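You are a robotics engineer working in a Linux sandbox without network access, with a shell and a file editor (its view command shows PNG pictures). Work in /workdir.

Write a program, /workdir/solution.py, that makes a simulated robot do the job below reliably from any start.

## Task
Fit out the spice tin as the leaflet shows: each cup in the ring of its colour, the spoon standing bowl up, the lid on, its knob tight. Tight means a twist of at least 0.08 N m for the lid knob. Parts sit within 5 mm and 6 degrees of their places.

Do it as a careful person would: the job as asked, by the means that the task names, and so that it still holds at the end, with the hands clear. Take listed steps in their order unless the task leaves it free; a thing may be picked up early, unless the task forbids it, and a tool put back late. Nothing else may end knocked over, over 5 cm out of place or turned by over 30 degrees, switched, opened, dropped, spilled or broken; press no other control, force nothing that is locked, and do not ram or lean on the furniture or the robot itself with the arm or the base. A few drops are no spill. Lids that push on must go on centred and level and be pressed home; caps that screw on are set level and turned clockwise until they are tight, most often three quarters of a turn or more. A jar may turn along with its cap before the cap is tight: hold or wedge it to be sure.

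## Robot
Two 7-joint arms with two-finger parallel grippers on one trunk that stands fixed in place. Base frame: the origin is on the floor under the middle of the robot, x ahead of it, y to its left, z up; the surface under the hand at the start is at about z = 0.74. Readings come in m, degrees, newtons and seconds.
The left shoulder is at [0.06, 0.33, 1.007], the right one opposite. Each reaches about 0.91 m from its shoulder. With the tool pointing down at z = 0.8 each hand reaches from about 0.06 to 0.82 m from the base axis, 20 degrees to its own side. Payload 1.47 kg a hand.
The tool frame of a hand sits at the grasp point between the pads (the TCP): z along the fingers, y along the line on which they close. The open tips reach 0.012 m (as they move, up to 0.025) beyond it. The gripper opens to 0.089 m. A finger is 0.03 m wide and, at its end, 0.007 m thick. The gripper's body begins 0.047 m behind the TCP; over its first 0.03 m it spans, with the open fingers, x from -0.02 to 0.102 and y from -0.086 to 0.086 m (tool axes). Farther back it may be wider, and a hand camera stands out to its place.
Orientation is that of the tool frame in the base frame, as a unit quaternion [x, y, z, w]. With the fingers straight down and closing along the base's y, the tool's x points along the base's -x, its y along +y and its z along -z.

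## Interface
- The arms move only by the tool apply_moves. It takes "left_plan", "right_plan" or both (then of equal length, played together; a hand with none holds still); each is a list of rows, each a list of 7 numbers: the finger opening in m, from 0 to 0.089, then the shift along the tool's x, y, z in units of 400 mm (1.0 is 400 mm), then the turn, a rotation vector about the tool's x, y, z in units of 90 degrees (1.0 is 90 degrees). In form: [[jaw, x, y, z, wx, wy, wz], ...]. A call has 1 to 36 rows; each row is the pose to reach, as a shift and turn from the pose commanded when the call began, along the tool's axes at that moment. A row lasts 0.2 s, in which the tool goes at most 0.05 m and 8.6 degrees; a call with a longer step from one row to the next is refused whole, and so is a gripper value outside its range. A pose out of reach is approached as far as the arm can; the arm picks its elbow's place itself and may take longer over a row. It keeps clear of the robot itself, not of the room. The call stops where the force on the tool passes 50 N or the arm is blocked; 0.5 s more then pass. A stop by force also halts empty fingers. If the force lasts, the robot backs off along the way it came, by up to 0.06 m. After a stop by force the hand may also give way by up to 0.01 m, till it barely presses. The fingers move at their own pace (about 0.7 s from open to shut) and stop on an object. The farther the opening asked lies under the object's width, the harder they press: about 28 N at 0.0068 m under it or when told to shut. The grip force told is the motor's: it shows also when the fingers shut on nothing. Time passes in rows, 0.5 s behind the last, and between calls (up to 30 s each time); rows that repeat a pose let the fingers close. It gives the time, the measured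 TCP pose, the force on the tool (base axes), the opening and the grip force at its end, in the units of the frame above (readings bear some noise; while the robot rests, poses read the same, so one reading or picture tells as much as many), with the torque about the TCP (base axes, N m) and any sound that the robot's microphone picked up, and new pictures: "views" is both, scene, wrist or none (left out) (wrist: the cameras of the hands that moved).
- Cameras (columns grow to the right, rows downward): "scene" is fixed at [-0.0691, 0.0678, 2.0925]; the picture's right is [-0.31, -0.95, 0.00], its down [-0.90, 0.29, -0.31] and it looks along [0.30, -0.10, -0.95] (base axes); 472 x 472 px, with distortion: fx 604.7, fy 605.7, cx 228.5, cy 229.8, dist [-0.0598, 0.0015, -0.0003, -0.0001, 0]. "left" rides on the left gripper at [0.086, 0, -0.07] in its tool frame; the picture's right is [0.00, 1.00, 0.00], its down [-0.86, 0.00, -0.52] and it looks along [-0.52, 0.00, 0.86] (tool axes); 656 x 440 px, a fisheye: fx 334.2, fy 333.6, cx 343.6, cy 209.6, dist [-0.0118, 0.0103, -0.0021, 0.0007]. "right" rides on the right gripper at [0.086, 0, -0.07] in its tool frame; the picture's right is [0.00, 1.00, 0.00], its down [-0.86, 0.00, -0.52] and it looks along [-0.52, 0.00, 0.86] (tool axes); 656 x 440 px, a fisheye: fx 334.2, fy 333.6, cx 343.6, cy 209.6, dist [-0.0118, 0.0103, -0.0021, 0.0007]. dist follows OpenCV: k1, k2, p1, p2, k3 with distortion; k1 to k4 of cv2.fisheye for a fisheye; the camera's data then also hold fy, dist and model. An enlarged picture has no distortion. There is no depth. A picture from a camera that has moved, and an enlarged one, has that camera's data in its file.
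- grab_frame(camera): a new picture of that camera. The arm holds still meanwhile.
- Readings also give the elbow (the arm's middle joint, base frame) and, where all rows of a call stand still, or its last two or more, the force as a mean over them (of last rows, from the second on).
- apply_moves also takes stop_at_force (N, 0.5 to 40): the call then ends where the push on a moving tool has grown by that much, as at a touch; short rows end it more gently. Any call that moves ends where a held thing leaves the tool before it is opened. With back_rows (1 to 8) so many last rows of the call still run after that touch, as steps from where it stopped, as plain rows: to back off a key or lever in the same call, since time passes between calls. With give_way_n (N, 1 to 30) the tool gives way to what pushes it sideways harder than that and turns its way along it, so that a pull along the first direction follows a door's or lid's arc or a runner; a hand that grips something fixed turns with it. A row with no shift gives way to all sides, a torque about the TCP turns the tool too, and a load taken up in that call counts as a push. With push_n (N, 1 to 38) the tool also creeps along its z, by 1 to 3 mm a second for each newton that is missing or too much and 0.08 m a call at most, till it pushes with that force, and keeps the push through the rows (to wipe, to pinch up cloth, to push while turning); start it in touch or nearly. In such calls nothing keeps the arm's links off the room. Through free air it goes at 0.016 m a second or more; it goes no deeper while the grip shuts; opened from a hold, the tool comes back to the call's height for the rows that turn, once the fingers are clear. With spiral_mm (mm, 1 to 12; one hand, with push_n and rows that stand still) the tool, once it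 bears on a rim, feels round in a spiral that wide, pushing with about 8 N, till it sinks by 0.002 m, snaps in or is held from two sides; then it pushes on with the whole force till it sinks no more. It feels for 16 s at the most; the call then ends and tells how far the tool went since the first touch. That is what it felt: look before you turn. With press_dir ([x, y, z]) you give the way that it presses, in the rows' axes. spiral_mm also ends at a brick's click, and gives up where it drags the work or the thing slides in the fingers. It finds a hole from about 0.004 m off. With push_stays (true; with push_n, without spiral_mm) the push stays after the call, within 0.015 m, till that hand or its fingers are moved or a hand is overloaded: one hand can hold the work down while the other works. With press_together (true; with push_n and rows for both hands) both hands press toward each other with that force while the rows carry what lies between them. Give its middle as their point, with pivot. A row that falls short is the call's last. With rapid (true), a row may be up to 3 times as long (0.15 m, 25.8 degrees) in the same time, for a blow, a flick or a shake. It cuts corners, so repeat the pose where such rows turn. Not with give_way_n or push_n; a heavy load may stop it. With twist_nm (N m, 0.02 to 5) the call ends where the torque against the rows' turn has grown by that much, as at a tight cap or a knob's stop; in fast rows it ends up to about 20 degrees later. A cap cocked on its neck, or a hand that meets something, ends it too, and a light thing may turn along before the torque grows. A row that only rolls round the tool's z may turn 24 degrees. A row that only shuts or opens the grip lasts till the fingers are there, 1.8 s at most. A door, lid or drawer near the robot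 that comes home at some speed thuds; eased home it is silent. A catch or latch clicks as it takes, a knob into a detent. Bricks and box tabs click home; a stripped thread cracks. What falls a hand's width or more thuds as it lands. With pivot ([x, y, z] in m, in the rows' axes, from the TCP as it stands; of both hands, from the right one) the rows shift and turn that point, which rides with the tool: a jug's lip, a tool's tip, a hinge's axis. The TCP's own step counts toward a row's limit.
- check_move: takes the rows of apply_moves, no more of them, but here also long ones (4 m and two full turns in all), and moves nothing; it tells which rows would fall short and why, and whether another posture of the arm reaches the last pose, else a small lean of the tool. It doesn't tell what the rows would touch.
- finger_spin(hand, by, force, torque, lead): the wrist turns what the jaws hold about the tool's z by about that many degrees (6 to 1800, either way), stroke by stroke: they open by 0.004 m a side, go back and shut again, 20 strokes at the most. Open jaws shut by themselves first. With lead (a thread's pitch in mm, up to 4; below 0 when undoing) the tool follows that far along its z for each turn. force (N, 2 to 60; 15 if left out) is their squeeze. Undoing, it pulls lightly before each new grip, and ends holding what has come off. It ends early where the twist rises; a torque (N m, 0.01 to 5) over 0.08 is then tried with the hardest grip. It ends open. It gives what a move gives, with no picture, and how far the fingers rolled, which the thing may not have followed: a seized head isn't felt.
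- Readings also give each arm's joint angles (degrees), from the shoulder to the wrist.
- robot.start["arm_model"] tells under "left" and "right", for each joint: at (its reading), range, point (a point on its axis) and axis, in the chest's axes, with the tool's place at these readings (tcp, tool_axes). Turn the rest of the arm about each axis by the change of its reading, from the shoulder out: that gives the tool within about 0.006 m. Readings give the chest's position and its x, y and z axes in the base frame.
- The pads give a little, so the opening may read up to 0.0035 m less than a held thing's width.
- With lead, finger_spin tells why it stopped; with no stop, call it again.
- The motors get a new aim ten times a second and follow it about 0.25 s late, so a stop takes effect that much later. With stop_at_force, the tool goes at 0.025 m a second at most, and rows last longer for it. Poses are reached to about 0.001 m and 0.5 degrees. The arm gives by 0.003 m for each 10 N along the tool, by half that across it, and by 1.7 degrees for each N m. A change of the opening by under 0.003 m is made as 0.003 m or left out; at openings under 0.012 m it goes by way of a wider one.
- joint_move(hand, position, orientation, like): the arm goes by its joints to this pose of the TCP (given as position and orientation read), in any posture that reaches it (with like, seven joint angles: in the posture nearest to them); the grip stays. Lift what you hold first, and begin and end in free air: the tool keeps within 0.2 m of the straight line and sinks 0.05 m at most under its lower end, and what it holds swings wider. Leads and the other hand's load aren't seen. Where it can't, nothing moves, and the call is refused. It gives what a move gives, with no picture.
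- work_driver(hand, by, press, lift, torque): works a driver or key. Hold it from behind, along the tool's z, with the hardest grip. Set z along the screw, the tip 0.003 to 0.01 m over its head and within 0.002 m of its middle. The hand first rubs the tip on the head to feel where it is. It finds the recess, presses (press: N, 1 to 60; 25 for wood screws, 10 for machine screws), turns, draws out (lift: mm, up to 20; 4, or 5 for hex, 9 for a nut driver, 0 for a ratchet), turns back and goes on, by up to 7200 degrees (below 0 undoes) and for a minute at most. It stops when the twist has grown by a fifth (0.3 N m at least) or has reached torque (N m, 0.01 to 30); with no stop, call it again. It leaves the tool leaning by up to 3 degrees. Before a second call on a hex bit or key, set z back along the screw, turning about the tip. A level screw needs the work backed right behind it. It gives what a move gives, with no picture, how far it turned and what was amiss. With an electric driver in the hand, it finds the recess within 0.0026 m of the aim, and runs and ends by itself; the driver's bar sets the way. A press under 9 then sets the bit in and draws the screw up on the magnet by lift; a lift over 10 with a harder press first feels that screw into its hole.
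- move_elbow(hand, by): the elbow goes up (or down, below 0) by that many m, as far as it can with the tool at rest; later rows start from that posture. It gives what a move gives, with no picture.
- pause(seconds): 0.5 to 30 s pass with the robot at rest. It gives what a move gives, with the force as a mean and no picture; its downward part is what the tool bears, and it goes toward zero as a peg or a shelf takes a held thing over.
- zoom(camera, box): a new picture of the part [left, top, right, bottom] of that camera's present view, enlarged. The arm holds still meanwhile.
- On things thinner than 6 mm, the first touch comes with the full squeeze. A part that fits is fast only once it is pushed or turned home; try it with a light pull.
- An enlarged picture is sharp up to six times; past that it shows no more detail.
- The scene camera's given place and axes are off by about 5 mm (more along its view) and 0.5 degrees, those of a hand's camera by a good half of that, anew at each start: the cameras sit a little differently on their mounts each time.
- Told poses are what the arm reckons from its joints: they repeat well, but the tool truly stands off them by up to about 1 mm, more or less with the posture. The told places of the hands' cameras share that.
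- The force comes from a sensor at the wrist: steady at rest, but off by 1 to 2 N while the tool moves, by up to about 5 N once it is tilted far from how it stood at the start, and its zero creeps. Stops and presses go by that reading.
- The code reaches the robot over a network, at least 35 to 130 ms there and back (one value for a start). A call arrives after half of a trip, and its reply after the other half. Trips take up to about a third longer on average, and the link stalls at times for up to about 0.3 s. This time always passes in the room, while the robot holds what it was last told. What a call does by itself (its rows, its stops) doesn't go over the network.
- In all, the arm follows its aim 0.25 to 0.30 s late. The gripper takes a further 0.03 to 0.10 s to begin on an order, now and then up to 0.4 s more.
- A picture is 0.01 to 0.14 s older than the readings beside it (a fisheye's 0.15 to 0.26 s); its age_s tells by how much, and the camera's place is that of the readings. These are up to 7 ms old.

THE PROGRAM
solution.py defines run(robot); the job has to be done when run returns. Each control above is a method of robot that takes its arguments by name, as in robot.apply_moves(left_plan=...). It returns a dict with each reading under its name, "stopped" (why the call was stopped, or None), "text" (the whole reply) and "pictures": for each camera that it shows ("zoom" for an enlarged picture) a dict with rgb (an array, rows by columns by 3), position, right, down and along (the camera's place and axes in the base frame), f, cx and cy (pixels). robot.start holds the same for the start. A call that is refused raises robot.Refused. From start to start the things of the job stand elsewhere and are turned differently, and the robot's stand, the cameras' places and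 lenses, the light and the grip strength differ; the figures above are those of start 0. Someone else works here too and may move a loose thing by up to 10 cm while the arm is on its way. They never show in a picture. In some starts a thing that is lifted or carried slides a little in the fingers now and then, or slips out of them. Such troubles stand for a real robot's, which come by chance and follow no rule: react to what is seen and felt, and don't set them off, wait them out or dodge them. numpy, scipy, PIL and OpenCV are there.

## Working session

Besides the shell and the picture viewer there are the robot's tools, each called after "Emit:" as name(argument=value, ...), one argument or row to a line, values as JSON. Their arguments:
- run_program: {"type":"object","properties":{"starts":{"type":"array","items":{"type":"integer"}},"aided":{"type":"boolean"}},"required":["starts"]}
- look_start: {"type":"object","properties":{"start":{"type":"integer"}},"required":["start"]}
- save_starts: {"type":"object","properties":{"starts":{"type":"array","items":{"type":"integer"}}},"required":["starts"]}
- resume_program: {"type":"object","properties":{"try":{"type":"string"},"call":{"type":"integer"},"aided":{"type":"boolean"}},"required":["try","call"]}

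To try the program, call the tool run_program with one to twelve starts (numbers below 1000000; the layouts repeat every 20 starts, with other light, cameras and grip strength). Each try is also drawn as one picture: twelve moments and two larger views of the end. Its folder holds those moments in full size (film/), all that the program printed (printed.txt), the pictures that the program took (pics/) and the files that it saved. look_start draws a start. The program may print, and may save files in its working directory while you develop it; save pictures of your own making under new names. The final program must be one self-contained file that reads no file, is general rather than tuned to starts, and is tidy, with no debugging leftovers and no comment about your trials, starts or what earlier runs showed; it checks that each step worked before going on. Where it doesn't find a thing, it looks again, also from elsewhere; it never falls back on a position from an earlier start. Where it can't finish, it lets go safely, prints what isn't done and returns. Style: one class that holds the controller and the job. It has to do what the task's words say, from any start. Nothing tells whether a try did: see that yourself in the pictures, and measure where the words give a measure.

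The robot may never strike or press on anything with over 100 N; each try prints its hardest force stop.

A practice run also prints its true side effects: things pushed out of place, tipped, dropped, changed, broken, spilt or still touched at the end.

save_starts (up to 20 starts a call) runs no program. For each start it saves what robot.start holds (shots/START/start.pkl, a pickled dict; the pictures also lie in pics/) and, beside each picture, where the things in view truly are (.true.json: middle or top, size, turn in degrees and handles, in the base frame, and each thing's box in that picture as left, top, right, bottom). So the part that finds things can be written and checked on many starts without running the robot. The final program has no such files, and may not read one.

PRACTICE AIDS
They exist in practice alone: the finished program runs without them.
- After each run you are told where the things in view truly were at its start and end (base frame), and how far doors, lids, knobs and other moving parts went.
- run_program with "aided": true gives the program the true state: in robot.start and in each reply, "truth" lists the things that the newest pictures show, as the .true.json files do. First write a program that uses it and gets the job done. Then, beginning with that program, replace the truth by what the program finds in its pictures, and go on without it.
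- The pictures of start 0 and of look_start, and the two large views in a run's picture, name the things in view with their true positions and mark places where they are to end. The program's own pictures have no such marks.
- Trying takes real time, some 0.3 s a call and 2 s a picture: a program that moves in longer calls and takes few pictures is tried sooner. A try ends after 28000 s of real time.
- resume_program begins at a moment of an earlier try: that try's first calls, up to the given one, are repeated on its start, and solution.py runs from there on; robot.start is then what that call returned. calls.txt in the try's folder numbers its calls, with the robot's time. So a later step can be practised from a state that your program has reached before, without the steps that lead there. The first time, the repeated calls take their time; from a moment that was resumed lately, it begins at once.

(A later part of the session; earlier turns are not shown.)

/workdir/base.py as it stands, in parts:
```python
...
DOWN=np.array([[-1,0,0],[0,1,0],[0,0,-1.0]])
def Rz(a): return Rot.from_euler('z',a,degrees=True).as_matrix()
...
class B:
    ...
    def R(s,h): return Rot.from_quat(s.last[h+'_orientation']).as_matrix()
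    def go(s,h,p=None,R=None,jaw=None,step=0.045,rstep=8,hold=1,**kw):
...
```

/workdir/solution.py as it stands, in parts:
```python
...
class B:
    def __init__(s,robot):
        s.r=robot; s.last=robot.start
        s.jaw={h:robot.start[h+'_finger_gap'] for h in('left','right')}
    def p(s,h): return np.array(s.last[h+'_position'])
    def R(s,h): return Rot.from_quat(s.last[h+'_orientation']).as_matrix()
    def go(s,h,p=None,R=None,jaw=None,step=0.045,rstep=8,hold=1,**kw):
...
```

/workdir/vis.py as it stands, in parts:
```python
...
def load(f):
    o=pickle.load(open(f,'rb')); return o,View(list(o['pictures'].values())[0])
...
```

```bash
cd /workdir/runs/011_start0; cut -c1-220 printed.txt | head -50
```

```text
push -120 [0.4567, -0.0616, 0.8578] F [-3.0, 2.9, 12.3] M [0.19, 0.22, -0.02] gap 0.032 27.8
turn 90 [0.4569, -0.061, 0.8574] F [-1.3, 4.2, 8.4] M [0.14, 0.13, 0.01] gap 0.032 27.3
  T lid knob [0.457, -0.061, 0.832] 120.0 0 [0.818, 0.846]
  T spice tin lid [0.457, -0.061, 0.813] -1.0 0 [0.799, 0.826]
push -120 [0.4564, -0.0616, 0.8521] F [-3.7, 2.8, 11.5] M [0.2, 0.12, 0.0] gap 0.0316 28.3
turn 90 [0.4566, -0.0612, 0.8516] F [-3.3, 3.2, 9.3] M [0.12, 0.07, 0.0] gap 0.0316 28.0
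  T lid knob [0.457, -0.061, 0.831] -30.0 0 [0.817, 0.845]
  T spice tin lid [0.457, -0.061, 0.813] -1.0 0 [0.799, 0.826]
push -120 [0.4564, -0.0617, 0.8458] F [-4.9, 3.9, 11.7] M [0.11, 0.06, -0.01] gap 0.0316 28.0
turn 90 [0.4566, -0.0612, 0.8454] F [-3.0, 2.7, 8.8] M [0.11, 0.11, 0.01] gap 0.0316 27.5
  T lid knob [0.457, -0.061, 0.831] 179.0 0 [0.817, 0.845]
  T spice tin lid [0.457, -0.061, 0.813] -1.0 0 [0.799, 0.826]
push -120 [0.4565, -0.0622, 0.8407] F [-3.9, 3.0, 11.1] M [0.2, 0.14, -0.01] gap 0.0316 27.9
turn 90 [0.4568, -0.0613, 0.8403] F [-4.0, 3.6, 9.0] M [0.06, 0.05, 0.0] gap 0.0316 27.8
  T lid knob [0.457, -0.061, 0.831] 29.0 0 [0.817, 0.845]
  T spice tin lid [0.457, -0.061, 0.813] -1.0 0 [0.799, 0.826]
push -120 [0.4562, -0.0618, 0.8384] F [-1.5, 2.4, 9.4] M [0.1, 0.09, 0.0] gap 0.0316 28.1
turn -124 [0.4559, -0.0615, 0.8385] F [-0.3, 0.7, 1.9] M [-0.03, -0.02, 0.0] gap 0.0316 27.8 stopped in row 2 (left hand): the torque grew by the amount asked; the commanded pose is now the measured one
  T lid knob [0.456, -0.061, 0.831] 26.0 0 [0.817, 0.845]
  T spice tin lid [0.456, -0.061, 0.813] 2.0 0 [0.799, 0.826]
fine -127 [0.4563, -0.0617, 0.8385] F [-0.1, 0.2, 0.4] M [0.0, -0.02, 0.01] gap 0.0316 27.6
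fine -130 [0.4564, -0.0615, 0.8384] F [0.0, 0.1, 0.5] M [0.03, -0.04, 0.0] gap 0.0316 28.0
fine -133 [0.4565, -0.0615, 0.8384] F [0.1, -0.5, 0.3] M [0.07, -0.01, 0.01] gap 0.0316 28.0
fine -136 [0.4563, -0.0617, 0.8384] F [0.3, 0.2, 0.3] M [0.02, 0.03, 0.01] gap 0.0316 28.0
  T lid knob [0.456, -0.062, 0.831] 14.0 0 [0.816, 0.845]
  T spice tin lid [0.456, -0.062, 0.813] -1.0 0 [0.799, 0.826]
fine -139 [0.4563, -0.0615, 0.8384] F [0.1, -0.2, 0.0] M [0.04, 0.01, 0.01] gap 0.0316 27.6
fine -142 [0.4565, -0.0613, 0.8384] F [0.1, 0.0, 0.4] M [0.04, -0.04, 0.01] gap 0.0316 27.6
fine -145 [0.4562, -0.0613, 0.8384] F [-0.2, 0.9, 0.3] M [0.0, -0.02, 0.02] gap 0.0316 27.9
fine -148 [0.4563, -0.0612, 0.8384] F [0.3, 2.4, 0.3] M [0.02, 0.01, 0.03] gap 0.0316 27.4
  T lid knob [0.456, -0.061, 0.83] 2.0 0 [0.816, 0.844]
  T spice tin lid [0.456, -0.061, 0.813] -5.0 0 [0.799, 0.826]
fine -151 [0.4563, -0.0613, 0.8384] F [-0.4, 2.4, 0.6] M [0.01, -0.06, 0.03] gap 0.0316 28.8
fine -154 [0.4563, -0.0613, 0.8384] F [0.6, 2.7, 0.6] M [0.02, 0.03, 0.03] gap 0.0316 27.9
fine -157 [0.4562, -0.0613, 0.8384] F [0.4, 2.8, 0.5] M [0.03, -0.02, 0.05] gap 0.0316 27.6
fine -160 [0.4564, -0.0613, 0.8384] F [-1.4, 3.8, 0.7] M [-0.02, -0.03, 0.03] gap 0.0316 27.6
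  T lid knob [0.456, -0.061, 0.83] -10.0 0 [0.816, 0.844]
  T spice tin lid [0.456, -0.061, 0.813] -6.0 0 [0.799, 0.827]
fine -163 [0.4563, -0.0613, 0.8384] F [0.2, 2.2, 0.3] M [0.08, 0.0, 0.05] gap 0.0316 27.9
fine -166 [0.4563, -0.0613, 0.8384] F [0.3, 2.4, 0.2] M [0.07, 0.01, 0.05] gap 0.0316 27.8
```

```bash
cd /workdir;  cat base.py > solution.py; cat >> solution.py <<'E'
def Y(a): return Rz(a)@DOWN
def run(robot):
    b=B(robot); h='left'
    robot.start['pictures']={}
    def roll(a,n,jaw,hold=0,**kw):
        rows=[[jaw,0,0,0,0,0,a*k/n/90] for k in range(1,n+1)]
        b.last=robot.apply_moves(**{h+'_plan':rows+[rows[-1]]*hold},**kw); return b.last
    def yaw(): 
        x=b.R(h)[:,0]; return np.degrees(np.arctan2(-x[1],-x[0]))
    def tr():
        T={t['name']:t for t in robot.grab_frame(camera='scene')['truth']}
        return [(T[n]['centre'],T[n]['yaw']) for n in('lid knob','spice tin lid')]
    def say(tag):
        o=b.last; print(tag,f'{yaw():.0f}',o[h+'_position'][2],o[h+'_ft_force'],o[h+'_moment'][2],(o['stopped'] or '')[:30],[l for l in o['text'].split('\n') if 'sound' in l or 'hear' in l],tr())
    P=np.array([0.4565,-0.061,0.858])
    b.go(h,P,Y(165),jaw=0.045); b.go(h,P,Y(240))
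    for k in range(12):
        roll(0,3,0.02); roll(0,3,0.02,push_n=10)
        o=roll(180,18,0.02,push_n=10,twist_nm=0.06); say('turn')
        if o['stopped']: break
        roll(0,2,0.045); P[2]-=0.0005; b.go(h,P,Y(150),hold=0); b.go(h,P,Y(240))
    roll(0,3,0.02,push_n=14); say('push')
    for k in range(12):
        o=roll(3,2,0.02,hold=2,push_n=14); say('fine')
E
```

```text
(no output)
```

Emit:
resume_program(
  try="runs/010_start0",
  call=205,
  aided=true,
)

```text
start 0: the program ran to its end; ended at 419 s after 74 calls; force stops 0; side effects: dabba knob is still touched; picture: runs/012_start0/film.png
truly, at the start (base frame, m): cup frame middle [0.456, 0.18, 0.757], turned -90.0 degrees; turmeric cup middle [0.253, -0.25, 0.771], turned 149.0 degrees; chilli cup middle [0.301, 0.078, 0.771], turned -93.0 degrees; cardamom cup middle [0.285, -0.39, 0.771], turned 126.0 degrees; salt cup middle [0.261, 0.246, 0.771], turned 64.0 degrees; peppercorn cup middle [0.277, -0.045, 0.771], turned -178.0 degrees; masala cup middle [0.282, 0.16, 0.771], turned 97.0 degrees; clove cup middle [0.276, -0.154, 0.771], turned 74.0 degrees; spice spoon middle [0.361, -0.185, 0.777], turned -90.0 degrees; spice tin lid middle [0.449, -0.317, 0.763], turned -176.0 degrees; lid knob middle [0.361, 0.068, 0.763], turned -90.0 degrees; spice tin middle [0.456, -0.06, 0.78], turned -90.0 degrees; spice board middle [0.406, -0.06, 0.751], turned -90.0 degrees; yellow napkin middle [0.576, 0.465, 0.756], its own corners [[0.617, 0.5, 0.741], [0.66, 0.397, 0.75], [0.583, 0.336, 0.741], [0.444, 0.572, 0.741]], 34% lying open; spice tin leaflet middle [0.73, -0.104, 0.873], turned -99.0 degrees
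truly, at the end (base frame, m): cup frame middle [0.456, -0.061, 0.76], turned -90.0 degrees; turmeric cup middle [0.456, -0.061, 0.774], turned 149.0 degrees; chilli cup middle [0.508, -0.092, 0.774], turned -93.0 degrees; cardamom cup middle [0.508, -0.031, 0.774], turned 130.0 degrees; salt cup middle [0.455, 0.0, 0.774], turned 75.0 degrees; peppercorn cup middle [0.404, -0.031, 0.774], turned -178.0 degrees; masala cup middle [0.404, -0.091, 0.774], turned 97.0 degrees; clove cup middle [0.455, -0.12, 0.774], turned 75.0 degrees; spice spoon middle [0.418, -0.127, 0.78], turned -90.0 degrees; spice tin lid middle [0.458, -0.062, 0.813], turned 0.0 degrees; lid knob middle [0.458, -0.062, 0.829], turned 85.0 degrees; spice tin middle [0.457, -0.061, 0.78], turned -90.0 degrees; spice board middle [0.407, -0.06, 0.751], turned -90.0 degrees; spice tin leaflet middle [0.73, -0.104, 0.873], turned -99.0 degrees
turn 60 0.8571 [-1.7, 2.3, 8.4] 0.01  [] [([0.457, -0.061, 0.832], 90.0), ([0.457, -0.061, 0.813], -1.0)]
turn 60 0.8562 [-1.4, 3.0, 10.6] 0.01  [] [([0.457, -0.061, 0.831], -90.0), ([0.457, -0.061, 0.813], -1.0)]
turn 60 0.8568 [-2.5, 3.1, 9.8] 0.01  [] [([0.457, -0.061, 0.831], 91.0), ([0.457, -0.061, 0.813], -1.0)]
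turn 60 0.8568 [-3.6, 2.2, 10.1] 0.01  [] [([0.457, -0.061, 0.83], -89.0), ([0.457, -0.061, 0.813], -1.0)]
turn 60 0.8551 [-4.4, 1.6, 10.3] 0.01  [] [([0.457, -0.062, 0.83], 91.0), ([0.457, -0.062, 0.813], -1.0)]
turn 60 0.8553 [-4.3, 2.8, 10.1] 0.01  [] [([0.457, -0.062, 0.829], -88.0), ([0.457, -0.062, 0.813], -1.0)]
turn 73 0.8543 [-0.1, 0.1, 0.4] -0.03 stopped in row 18 (left hand): [] [([0.457, -0.062, 0.829], 105.0), ([0.457, -0.062, 0.813], 1.0)]
push 73 0.854 [-6.0, 6.4, 15.6] -0.01  [] [([0.457, -0.062, 0.829], 105.0), ([0.457, -0.062, 0.813], 1.0)]
fine 70 0.854 [-5.5, 5.4, 13.7] 0.08  [] [([0.457, -0.062, 0.829], 102.0), ([0.457, -0.062, 0.813], 1.0)]
fine 67 0.854 [-6.4, 5.8, 15.5] 0.09  [] [([0.457, -0.062, 0.829], 99.0), ([0.457, -0.062, 0.813], 1.0)]
fine 64 0.854 [-5.7, 5.5, 13.8] 0.11  [] [([0.457, -0.062, 0.829], 96.0), ([0.457, -0.062, 0.813], 1.0)]
fine 61 0.854 [-5.7, 5.5, 14.0] 0.14  [] [([0.457, -0.062, 0.829], 93.0), ([0.457, -0.062, 0.813], 1.0)]
fine 58 0.854 [-5.7, 5.3, 14.1] 0.15  [] [([0.457, -0.062, 0.829], 90.0), ([0.457, -0.062, 0.813], 1.0)]
fine 55 0.854 [-5.4, 5.3, 14.5] 0.15  [] [([0.457, -0.062, 0.829], 87.0), ([0.457, -0.062, 0.813], 1.0)]
fine 52 0.8538 [-5.6, 4.8, 14.0] 0.21  [] [([0.457, -0.062, 0.829], 85.0), ([0.457, -0.062, 0.813], 1.0)]
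fine 49 0.8531 [-4.9, 3.3, 11.7] 0.01  [] [([0.457, -0.062, 0.829], 86.0), ([0.457, -0.062, 0.813], 1.0)]
fine 46 0.8519 [-5.3, 4.0, 13.8] 0.03  [] [([0.457, -0.062, 0.829], 86.0), ([0.457, -0.062, 0.813], 1.0)]
fine 43 0.8514 [-5.5, 3.7, 13.6] 0.13  [] [([0.457, -0.062, 0.829], 85.0), ([0.457, -0.062, 0.813], 1.0)]
fine 40 0.8511 [-5.6, 3.4, 13.7] 0.26  [] [([0.457, -0.062, 0.829], 85.0), ([0.457, -0.062, 0.813], 1.0)]
fine 37 0.8507 [-5.4, 3.7, 13.4] 0.38  [] [([0.458, -0.062, 0.829], 85.0), ([0.458, -0.062, 0.813], 0.0)]
```

```bash
cd /workdir/runs/012_start0; cut -c1-220 printed.txt | head -8
```

```text
turn 60 0.8571 [-1.7, 2.3, 8.4] 0.01  [] [([0.457, -0.061, 0.832], 90.0), ([0.457, -0.061, 0.813], -1.0)]
turn 60 0.8562 [-1.4, 3.0, 10.6] 0.01  [] [([0.457, -0.061, 0.831], -90.0), ([0.457, -0.061, 0.813], -1.0)]
turn 60 0.8568 [-2.5, 3.1, 9.8] 0.01  [] [([0.457, -0.061, 0.831], 91.0), ([0.457, -0.061, 0.813], -1.0)]
turn 60 0.8568 [-3.6, 2.2, 10.1] 0.01  [] [([0.457, -0.061, 0.83], -89.0), ([0.457, -0.061, 0.813], -1.0)]
turn 60 0.8551 [-4.4, 1.6, 10.3] 0.01  [] [([0.457, -0.062, 0.83], 91.0), ([0.457, -0.062, 0.813], -1.0)]
turn 60 0.8553 [-4.3, 2.8, 10.1] 0.01  [] [([0.457, -0.062, 0.829], -88.0), ([0.457, -0.062, 0.813], -1.0)]
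turn 73 0.8543 [-0.1, 0.1, 0.4] -0.03 stopped in row 18 (left hand): [] [([0.457, -0.062, 0.829], 105.0), ([0.457, -0.062, 0.813], 1.0)]
push 73 0.854 [-6.0, 6.4, 15.6] -0.01  [] [([0.457, -0.062, 0.829], 105.0), ([0.457, -0.062, 0.813], 1.0)]
```

```bash
mkdir -p /workdir/src; cd /workdir
cat > src/a_head.py <<'E'
"""Fit out the spice tin: frame, seven cups, spoon, lid and knob, in the leaflet's order."""
from types import SimpleNamespace

import cv2
import numpy as np
from scipy.ndimage import gaussian_filter1d, maximum_filter
from scipy.optimize import least_squares, linear_sum_assignment
from scipy.spatial.transform import Rotation

UP = np.array([0.0, 0.0, 1.0])
LEVEL = np.eye(3)
TOOL_DOWN = np.diag([-1.0, 1.0, -1.0])

# The robot.
SIDE = {"left": 1, "right": -1}
CAMERA_PLACE = np.array([0.086, 0.0, -0.0693])
CAMERA_AXES = np.array([[0.0, -0.856, -0.517], [1.0, 0.0, 0.0], [0.0, -0.517, 0.856]])
OPEN = 0.089
# Straight edges of a finger as the hand camera sees them, in mm from the middle of the pad's plane
# at the fingertip: from, to, outward direction, number of points.
FINGER_EDGES = [((-14.5, 0.15, -33.0), (-14.5, 0.15, -5.0), (0, -1, 0), 14),
                ((11.0, 0.0, -1.71), (-11.0, 0.0, -1.78), (0, 0, 1), 12),
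                ((15.0, 3.0, -1.53), (15.0, 5.5, -1.48), (0, 0, 1), 5),
                ((16.0, 7.02, -4.0), (16.0, 7.06, -15.0), (0, 1, 0), 7),
                ((8.0, 13.84, -11.0), (8.0, 14.09, -33.0), (0, 1, 0), 12)]


def turn(axis, degrees):
    return Rotation.from_rotvec(np.radians(degrees) * np.asarray(axis, float)).as_matrix()


def heading(degrees):
    return np.array([np.cos(np.radians(degrees)), np.sin(np.radians(degrees)), 0.0])


def bearing(vector):
    return np.degrees(np.arctan2(vector[1], vector[0]))


def wrap(degrees):
    return (degrees + 180.0) % 360.0 - 180.0


def apart(a, b):
    """Distance seen from above."""
    return np.linalg.norm((np.asarray(a) - b)[..., :2], axis=-1)


def unit(vectors):
    return vectors / (np.linalg.norm(vectors, axis=-1, keepdims=True) + 1e-12)


def tip_reach(gap):
    """How far the fingertips stand beyond the TCP at an opening."""
    return np.interp(gap, [0.0, 0.015, 0.03, 0.05, 0.065, 0.078, 0.089],
                     [0.0243, 0.025, 0.025, 0.0228, 0.020, 0.0163, 0.0123])


def circle(radius, height, count, facing=0, centre=(0.0, 0.0)):
    """Outline rows [point, tangent, facing]: a circle on a top (0), an outer (1) or an inner wall (-1)."""
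    angle = np.arange(count) * 2 * np.pi / count
    out = np.c_[np.cos(angle), np.sin(angle), np.zeros(count)]
    face = facing * out if facing else np.tile(UP, (count, 1))
    return np.c_[radius * out + [*centre, height], np.cross(UP, out), face]

E
cat > dev.py <<'E'
import sys,pickle,json,glob,time,numpy as np,cv2
np.set_printoptions(precision=2,suppress=True,linewidth=220)
def build(parts=None,out='/workdir/solution.py'):
    src=''.join(open(f).read() for f in sorted(glob.glob('/workdir/src/*.py')))
    if out: open(out,'w').write(src)
    return src
def save(f,im): cv2.imwrite(f,np.clip(im,0,255).astype('u1')[:,:,::-1])
def truth(s):
    T={}
    for c in ['scene','left','right']:
        for t in json.load(open(f'/workdir/shots/{s}/pics/000_{c}.true.json'))['things']: T[t['name']]=t
    return T
class Fake:
    class Refused(Exception): pass
    def __init__(s,start): s.start=start
def start(s): return pickle.load(open(f'/workdir/shots/{s}/start.pkl','rb'))
E
cat > src/c_vision.py <<'E'

class SpiceTinJob:
    """Sees with the two hand cameras, moves the two arms and does the job."""

    def __init__(self, robot):
        self.robot = robot
        self.state = dict(robot.start)
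        self.mount = {hand: (CAMERA_PLACE, CAMERA_AXES) for hand in SIDE}

    # ------------------------------------------------------------------ pictures

    def pose(self, hand):
        return (np.array(self.state[hand + "_position"]),
                Rotation.from_quat(self.state[hand + "_orientation"]).as_matrix())

    def gap(self, hand):
        return self.state[hand + "_finger_gap"]

    def make_view(self, hand, picture):
        """A picture with its lens, its edges and the place of the hand that took it."""
        image = np.sqrt(picture["rgb"].astype(np.float32) + 6.0) * 16.0
        view = SimpleNamespace(
            hand=hand, rgb=picture["rgb"].astype(np.float32), image=image, gap=self.gap(hand), tool=self.pose(hand),
            focal=np.array([picture["f"], picture.get("fy", picture["f"])]),
            centre=np.array([picture["cx"], picture["cy"]]), dist=picture.get("dist"),
            fisheye=picture.get("model") == "fisheye")
        view.scale = max(1.0, 0.6 * picture["f"] / self.robot.start["pictures"][hand]["f"]) ** 0.5
        view.edges = self.edge_field(image, view.scale)
        self.place_camera(view)
        return view

    def place_camera(self, view):
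        """Puts the view's camera on its mount and blanks out the gripper."""
        place, axes = self.mount[view.hand]
        position, rotation = view.tool
        view.position, view.axes = position + rotation @ place, rotation @ axes
        view.clear = np.full(view.rgb.shape[:2], 255, np.uint8)
        inner, tip = view.gap / 2, tip_reach(view.gap)
        blocks = [[(x, side * y, tip + z) for x in (-half, half) for y, z in profile]
                  for side in (-1, 1) for half, profile in (
                      (0.0165, [(inner - 0.001, 0.0), (inner + 0.008, 0.0), (inner + 0.008, -0.04),
                                (inner - 0.001, -0.04)]),
                      (0.009, [(inner, -0.007), (inner + 0.0155, -0.007), (inner + 0.0155, -0.04), (inner, -0.04)]),
                      (0.018, [(inner, -0.036), (inner + 0.018, -0.036), (inner + 0.05, -0.055), (0.09, -0.085),
                               (0.02, -0.085)]))]
        blocks.append([(x, y, z) for x in (-0.024, 0.024) for y in np.linspace(-0.06, 0.06, 7)
                       for z in (-0.044, -0.07)])
        for block in blocks:
            corners = self.project(view, position + np.array(block) @ rotation.T).clip(-3000, 3000)
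            cv2.fillConvexPoly(view.clear, cv2.convexHull(corners.astype(np.int32)), 0)
        view.clear[cv2.blur(view.rgb.max(axis=2), (5, 5)) < 1.5] = 0
        view.clear = cv2.erode(view.clear, np.ones((5, 5)), borderValue=0)

    @staticmethod
    def edge_field(image, scale=1.0):
        """Per pixel the doubled angle of the colour edge as a vector, of length 1 where the edge is clear."""
        smooth = cv2.GaussianBlur(image, (0, 0), 0.8 * scale)
        gx, gy = (cv2.Sobel(smooth, -1, dx, 1 - dx) / 8 for dx in (1, 0))
        tensor = np.dstack([(gx * gx - gy * gy).sum(2), 2 * (gx * gy).sum(2), (gx * gx + gy * gy).sum(2)])
        tensor = cv2.GaussianBlur(tensor, (0, 0), 0.7 * scale)
        return tensor[..., :2] / (tensor[..., 2:] + 25.0 / scale ** 2)

    @staticmethod
    def project(view, points, camera=None):
        position, axes = camera or (view.position, view.axes)
        local = (points - position) @ axes
        radius = np.hypot(local[..., 0], local[..., 1]) + 1e-12
        if view.fisheye:
            angle = np.arctan2(radius, local[..., 2])
            spread = angle * np.polyval([*view.dist[::-1], 1.0], angle * angle) / radius
        else:
            spread = 1.0 / np.maximum(local[..., 2], 1e-4)
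        return local[..., :2] * spread[..., None] * view.focal + view.centre

    @staticmethod
    def sample(image, pixels):
        flat = pixels.reshape(-1, pixels.shape[-2], 2).astype(np.float32)
        return cv2.remap(image, flat, None, cv2.INTER_LINEAR).reshape(*pixels.shape[:-1], *image.shape[2:])

    def image_normals(self, view, points, tangents, camera=None):
        pixels = self.project(view, points, camera)
        along = unit(self.project(view, points + 1e-4 * tangents, camera) - pixels)
        return pixels, along[:, ::-1] * [1, -1]

    def snap_to_edges(self, view, pixels, normals, reach, brighter=False):
        """Moves each pixel along its normal onto the best edge within reach; gives it a weight."""
        steps = np.arange(-reach - 3, reach + 3.01, 0.5) * view.scale
        line = pixels[:, None] + steps[:, None] * normals[:, None]
        across = normals[:, None, ::-1] * [1, -1] * view.scale
        profile = sum(self.sample(view.image, line + k * across) for k in (-1, 0, 1)) / 3
        slope = 2 * gaussian_filter1d(profile, 1.6, axis=1, order=1)
        strength = np.maximum(slope.sum(2), 0) / 1.7 if brighter else np.linalg.norm(slope, axis=2)
        merit = strength * (strength == maximum_filter(strength, (1, 3)))
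        merit *= np.exp(-0.5 * (steps / view.scale / reach) ** 2) * (abs(steps) <= reach * view.scale)
        rows, best = np.arange(len(pixels)), merit.argmax(1).clip(1, len(steps) - 2)
        before, peak, after = (strength[rows, best + k] for k in (-1, 0, 1))
        shift = steps[best] + 0.25 * view.scale * (before - after) / np.minimum(before - 2 * peak + after, -1e-6)
        weight = np.minimum(peak / 8.0, 1.0) * (merit[rows, best] > 0)
        return pixels + (shift * (weight > 0))[:, None] * normals, weight

    def calibrate(self, views):
        """Finds how a hand's camera sits on its mount from the outline of the open fingers."""
        rows = [np.r_[(np.add(a, np.subtract(b, a) * t) / 1000 + [0, views[0].gap / 2, tip_reach(OPEN)]) * mirror,
                      np.subtract(b, a) * mirror / 1000, out * mirror]
                for mirror in np.array([[1, 1, 1], [1, -1, 1]]) for a, b, out, count in FINGER_EDGES
                for t in np.linspace(0, 1, count)]
        points, tangents, outward = np.split(np.array(rows), 3, axis=1)

        def camera(x):
            return CAMERA_PLACE + x[3:], Rotation.from_rotvec(x[:3]).as_matrix() @ CAMERA_AXES

        def outline(x):
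            pixels, normals = self.image_normals(views[0], points, unit(tangents), camera(x))
            out = self.project(views[0], points + 1e-4 * outward, camera(x)) - pixels
            return pixels, normals * np.sign((normals * out).sum(1))[:, None]

        x = np.zeros(6)
        normals = outline(x)[1]
        grey = cv2.GaussianBlur(np.mean([view.image.mean(2) for view in views], axis=0), (0, 0), 1.0)
        shifts = np.mgrid[-12:13, -12:13, -12:13].reshape(3, -1).T / 1000
        pixels = self.project(views[0], points - shifts[:, None], camera(x))
        contrast = self.sample(grey, pixels + 2.5 * normals) - self.sample(grey, pixels - 2.5 * normals)
        x[3:] = shifts[np.clip(contrast, -30, 30).mean(1).argmax()]
        for reach in (4, 2, 1.5):
            pixels, normals = outline(x)
            found, weight = map(np.array, zip(*[self.snap_to_edges(view, pixels, normals, reach, True)
                                                for view in views]))

            def misfit(x):
                off = ((self.project(views[0], points, camera(x)) - found) * normals).sum(2) * weight
                return np.r_[off.ravel() / len(views) ** 0.5, x[:3] / 0.01, x[3:] / 0.008]

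            fit = least_squares(misfit, x, loss="soft_l1", f_scale=0.3, x_scale=1e-3)
            x = fit.x
        off = abs(((self.project(views[0], points, camera(x)) - found) * normals).sum(2))
        self.mount[views[0].hand] = camera(x)
        for view in views:
            self.place_camera(view)
        return np.mean((off < 0.7) & (weight > 0.5))
E
cat > t_cal.py <<'E'
from dev import *
exec(build(out=None))
MT=pickle.load(open('mounts.pkl','rb'))
out=[]
for s in range(20):
    d=start(s); J=SpiceTinJob(Fake(d))
    for h in SIDE:
        v=J.make_view(h,d['pictures'][h]); t=time.time(); q=J.calibrate([v]); out.append(q)
print(np.array(out),time.time()-t)
for (s,h),m in MT.items():
    J=SpiceTinJob(Fake(start(5))); V=[]
    for k in (0,1,2,9,10):
        o=pickle.load(open(f'runs/006_start{s}/{h}{k:02d}.pkl','rb')); J.state=o; V.append(J.make_view(h,o['pictures'][h]))
    q=J.calibrate(V); e=[]
    for Q in([0,0,0.02],[0,0,0.07],[0,0,0.15]):
        p0,A0=CAMERA_PLACE+m[3:],Rotation.from_rotvec(m[:3]).as_matrix()@CAMERA_AXES; p1,A1=J.mount[h]; dd=A1@A0.T@(Q-p0); e.append((p1+dd*(Q[2]-p1[2])/dd[2]-Q)[:2]*1e3)
    print(s,h,round(q,2),(p1-p0)*1e3,*e)
o=pickle.load(open(f'runs/006_start45/right11.pkl','rb')); J.state=o; v=J.make_view(h,o['pictures'][h])
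o=pickle.load(open(f'runs/006_start45/right12.pkl','rb')); J.state=o; w=J.make_view(h,o['pictures'][h])
save('pics/m1.png',np.hstack([x.rgb+(x.clear==0)[...,None]*np.array([80,0,0]) for x in (V[0],v,w)]))
E
python3 t_cal.py
```

```text
[0.9  0.97 0.98 0.98 0.96 0.98 0.89 0.97 0.98 0.92 0.98 0.96 0.98 0.97 0.97 0.95 0.98 0.98 0.97 0.98 0.89 0.98 0.96 0.88 0.98 0.91 0.98 0.98 0.98 0.98 0.94 0.96 0.98 0.97 0.97 0.98 0.98 0.97 0.98 0.94] 0.15697121620178223
5 left 0.96 [-0.14 -0.7  -0.48] [-0.44 -0.26] [-0.24 -0.06] [-0.06  0.26]
5 right 0.94 [-0.12 -0.08  0.45] [0.39 0.04] [ 0.25 -0.05] [ 0.19 -0.2 ]
25 left 0.97 [-0.04  0.64  0.08] [0.18 0.04] [ 0.17 -0.04] [ 0.19 -0.17]
25 right 0.94 [-0.23  0.38 -0.19] [-0.12  0.05] [-0.02 -0.06] [ 0.13 -0.24]
45 left 0.96 [ 0.31 -0.42 -0.04] [-0.01  0.03] [-0.03 -0.04] [-0.11 -0.15]
45 right 0.92 [-0.09 -0.1   0.55] [0.6 0.1] [ 0.43 -0.01] [ 0.36 -0.17]
```

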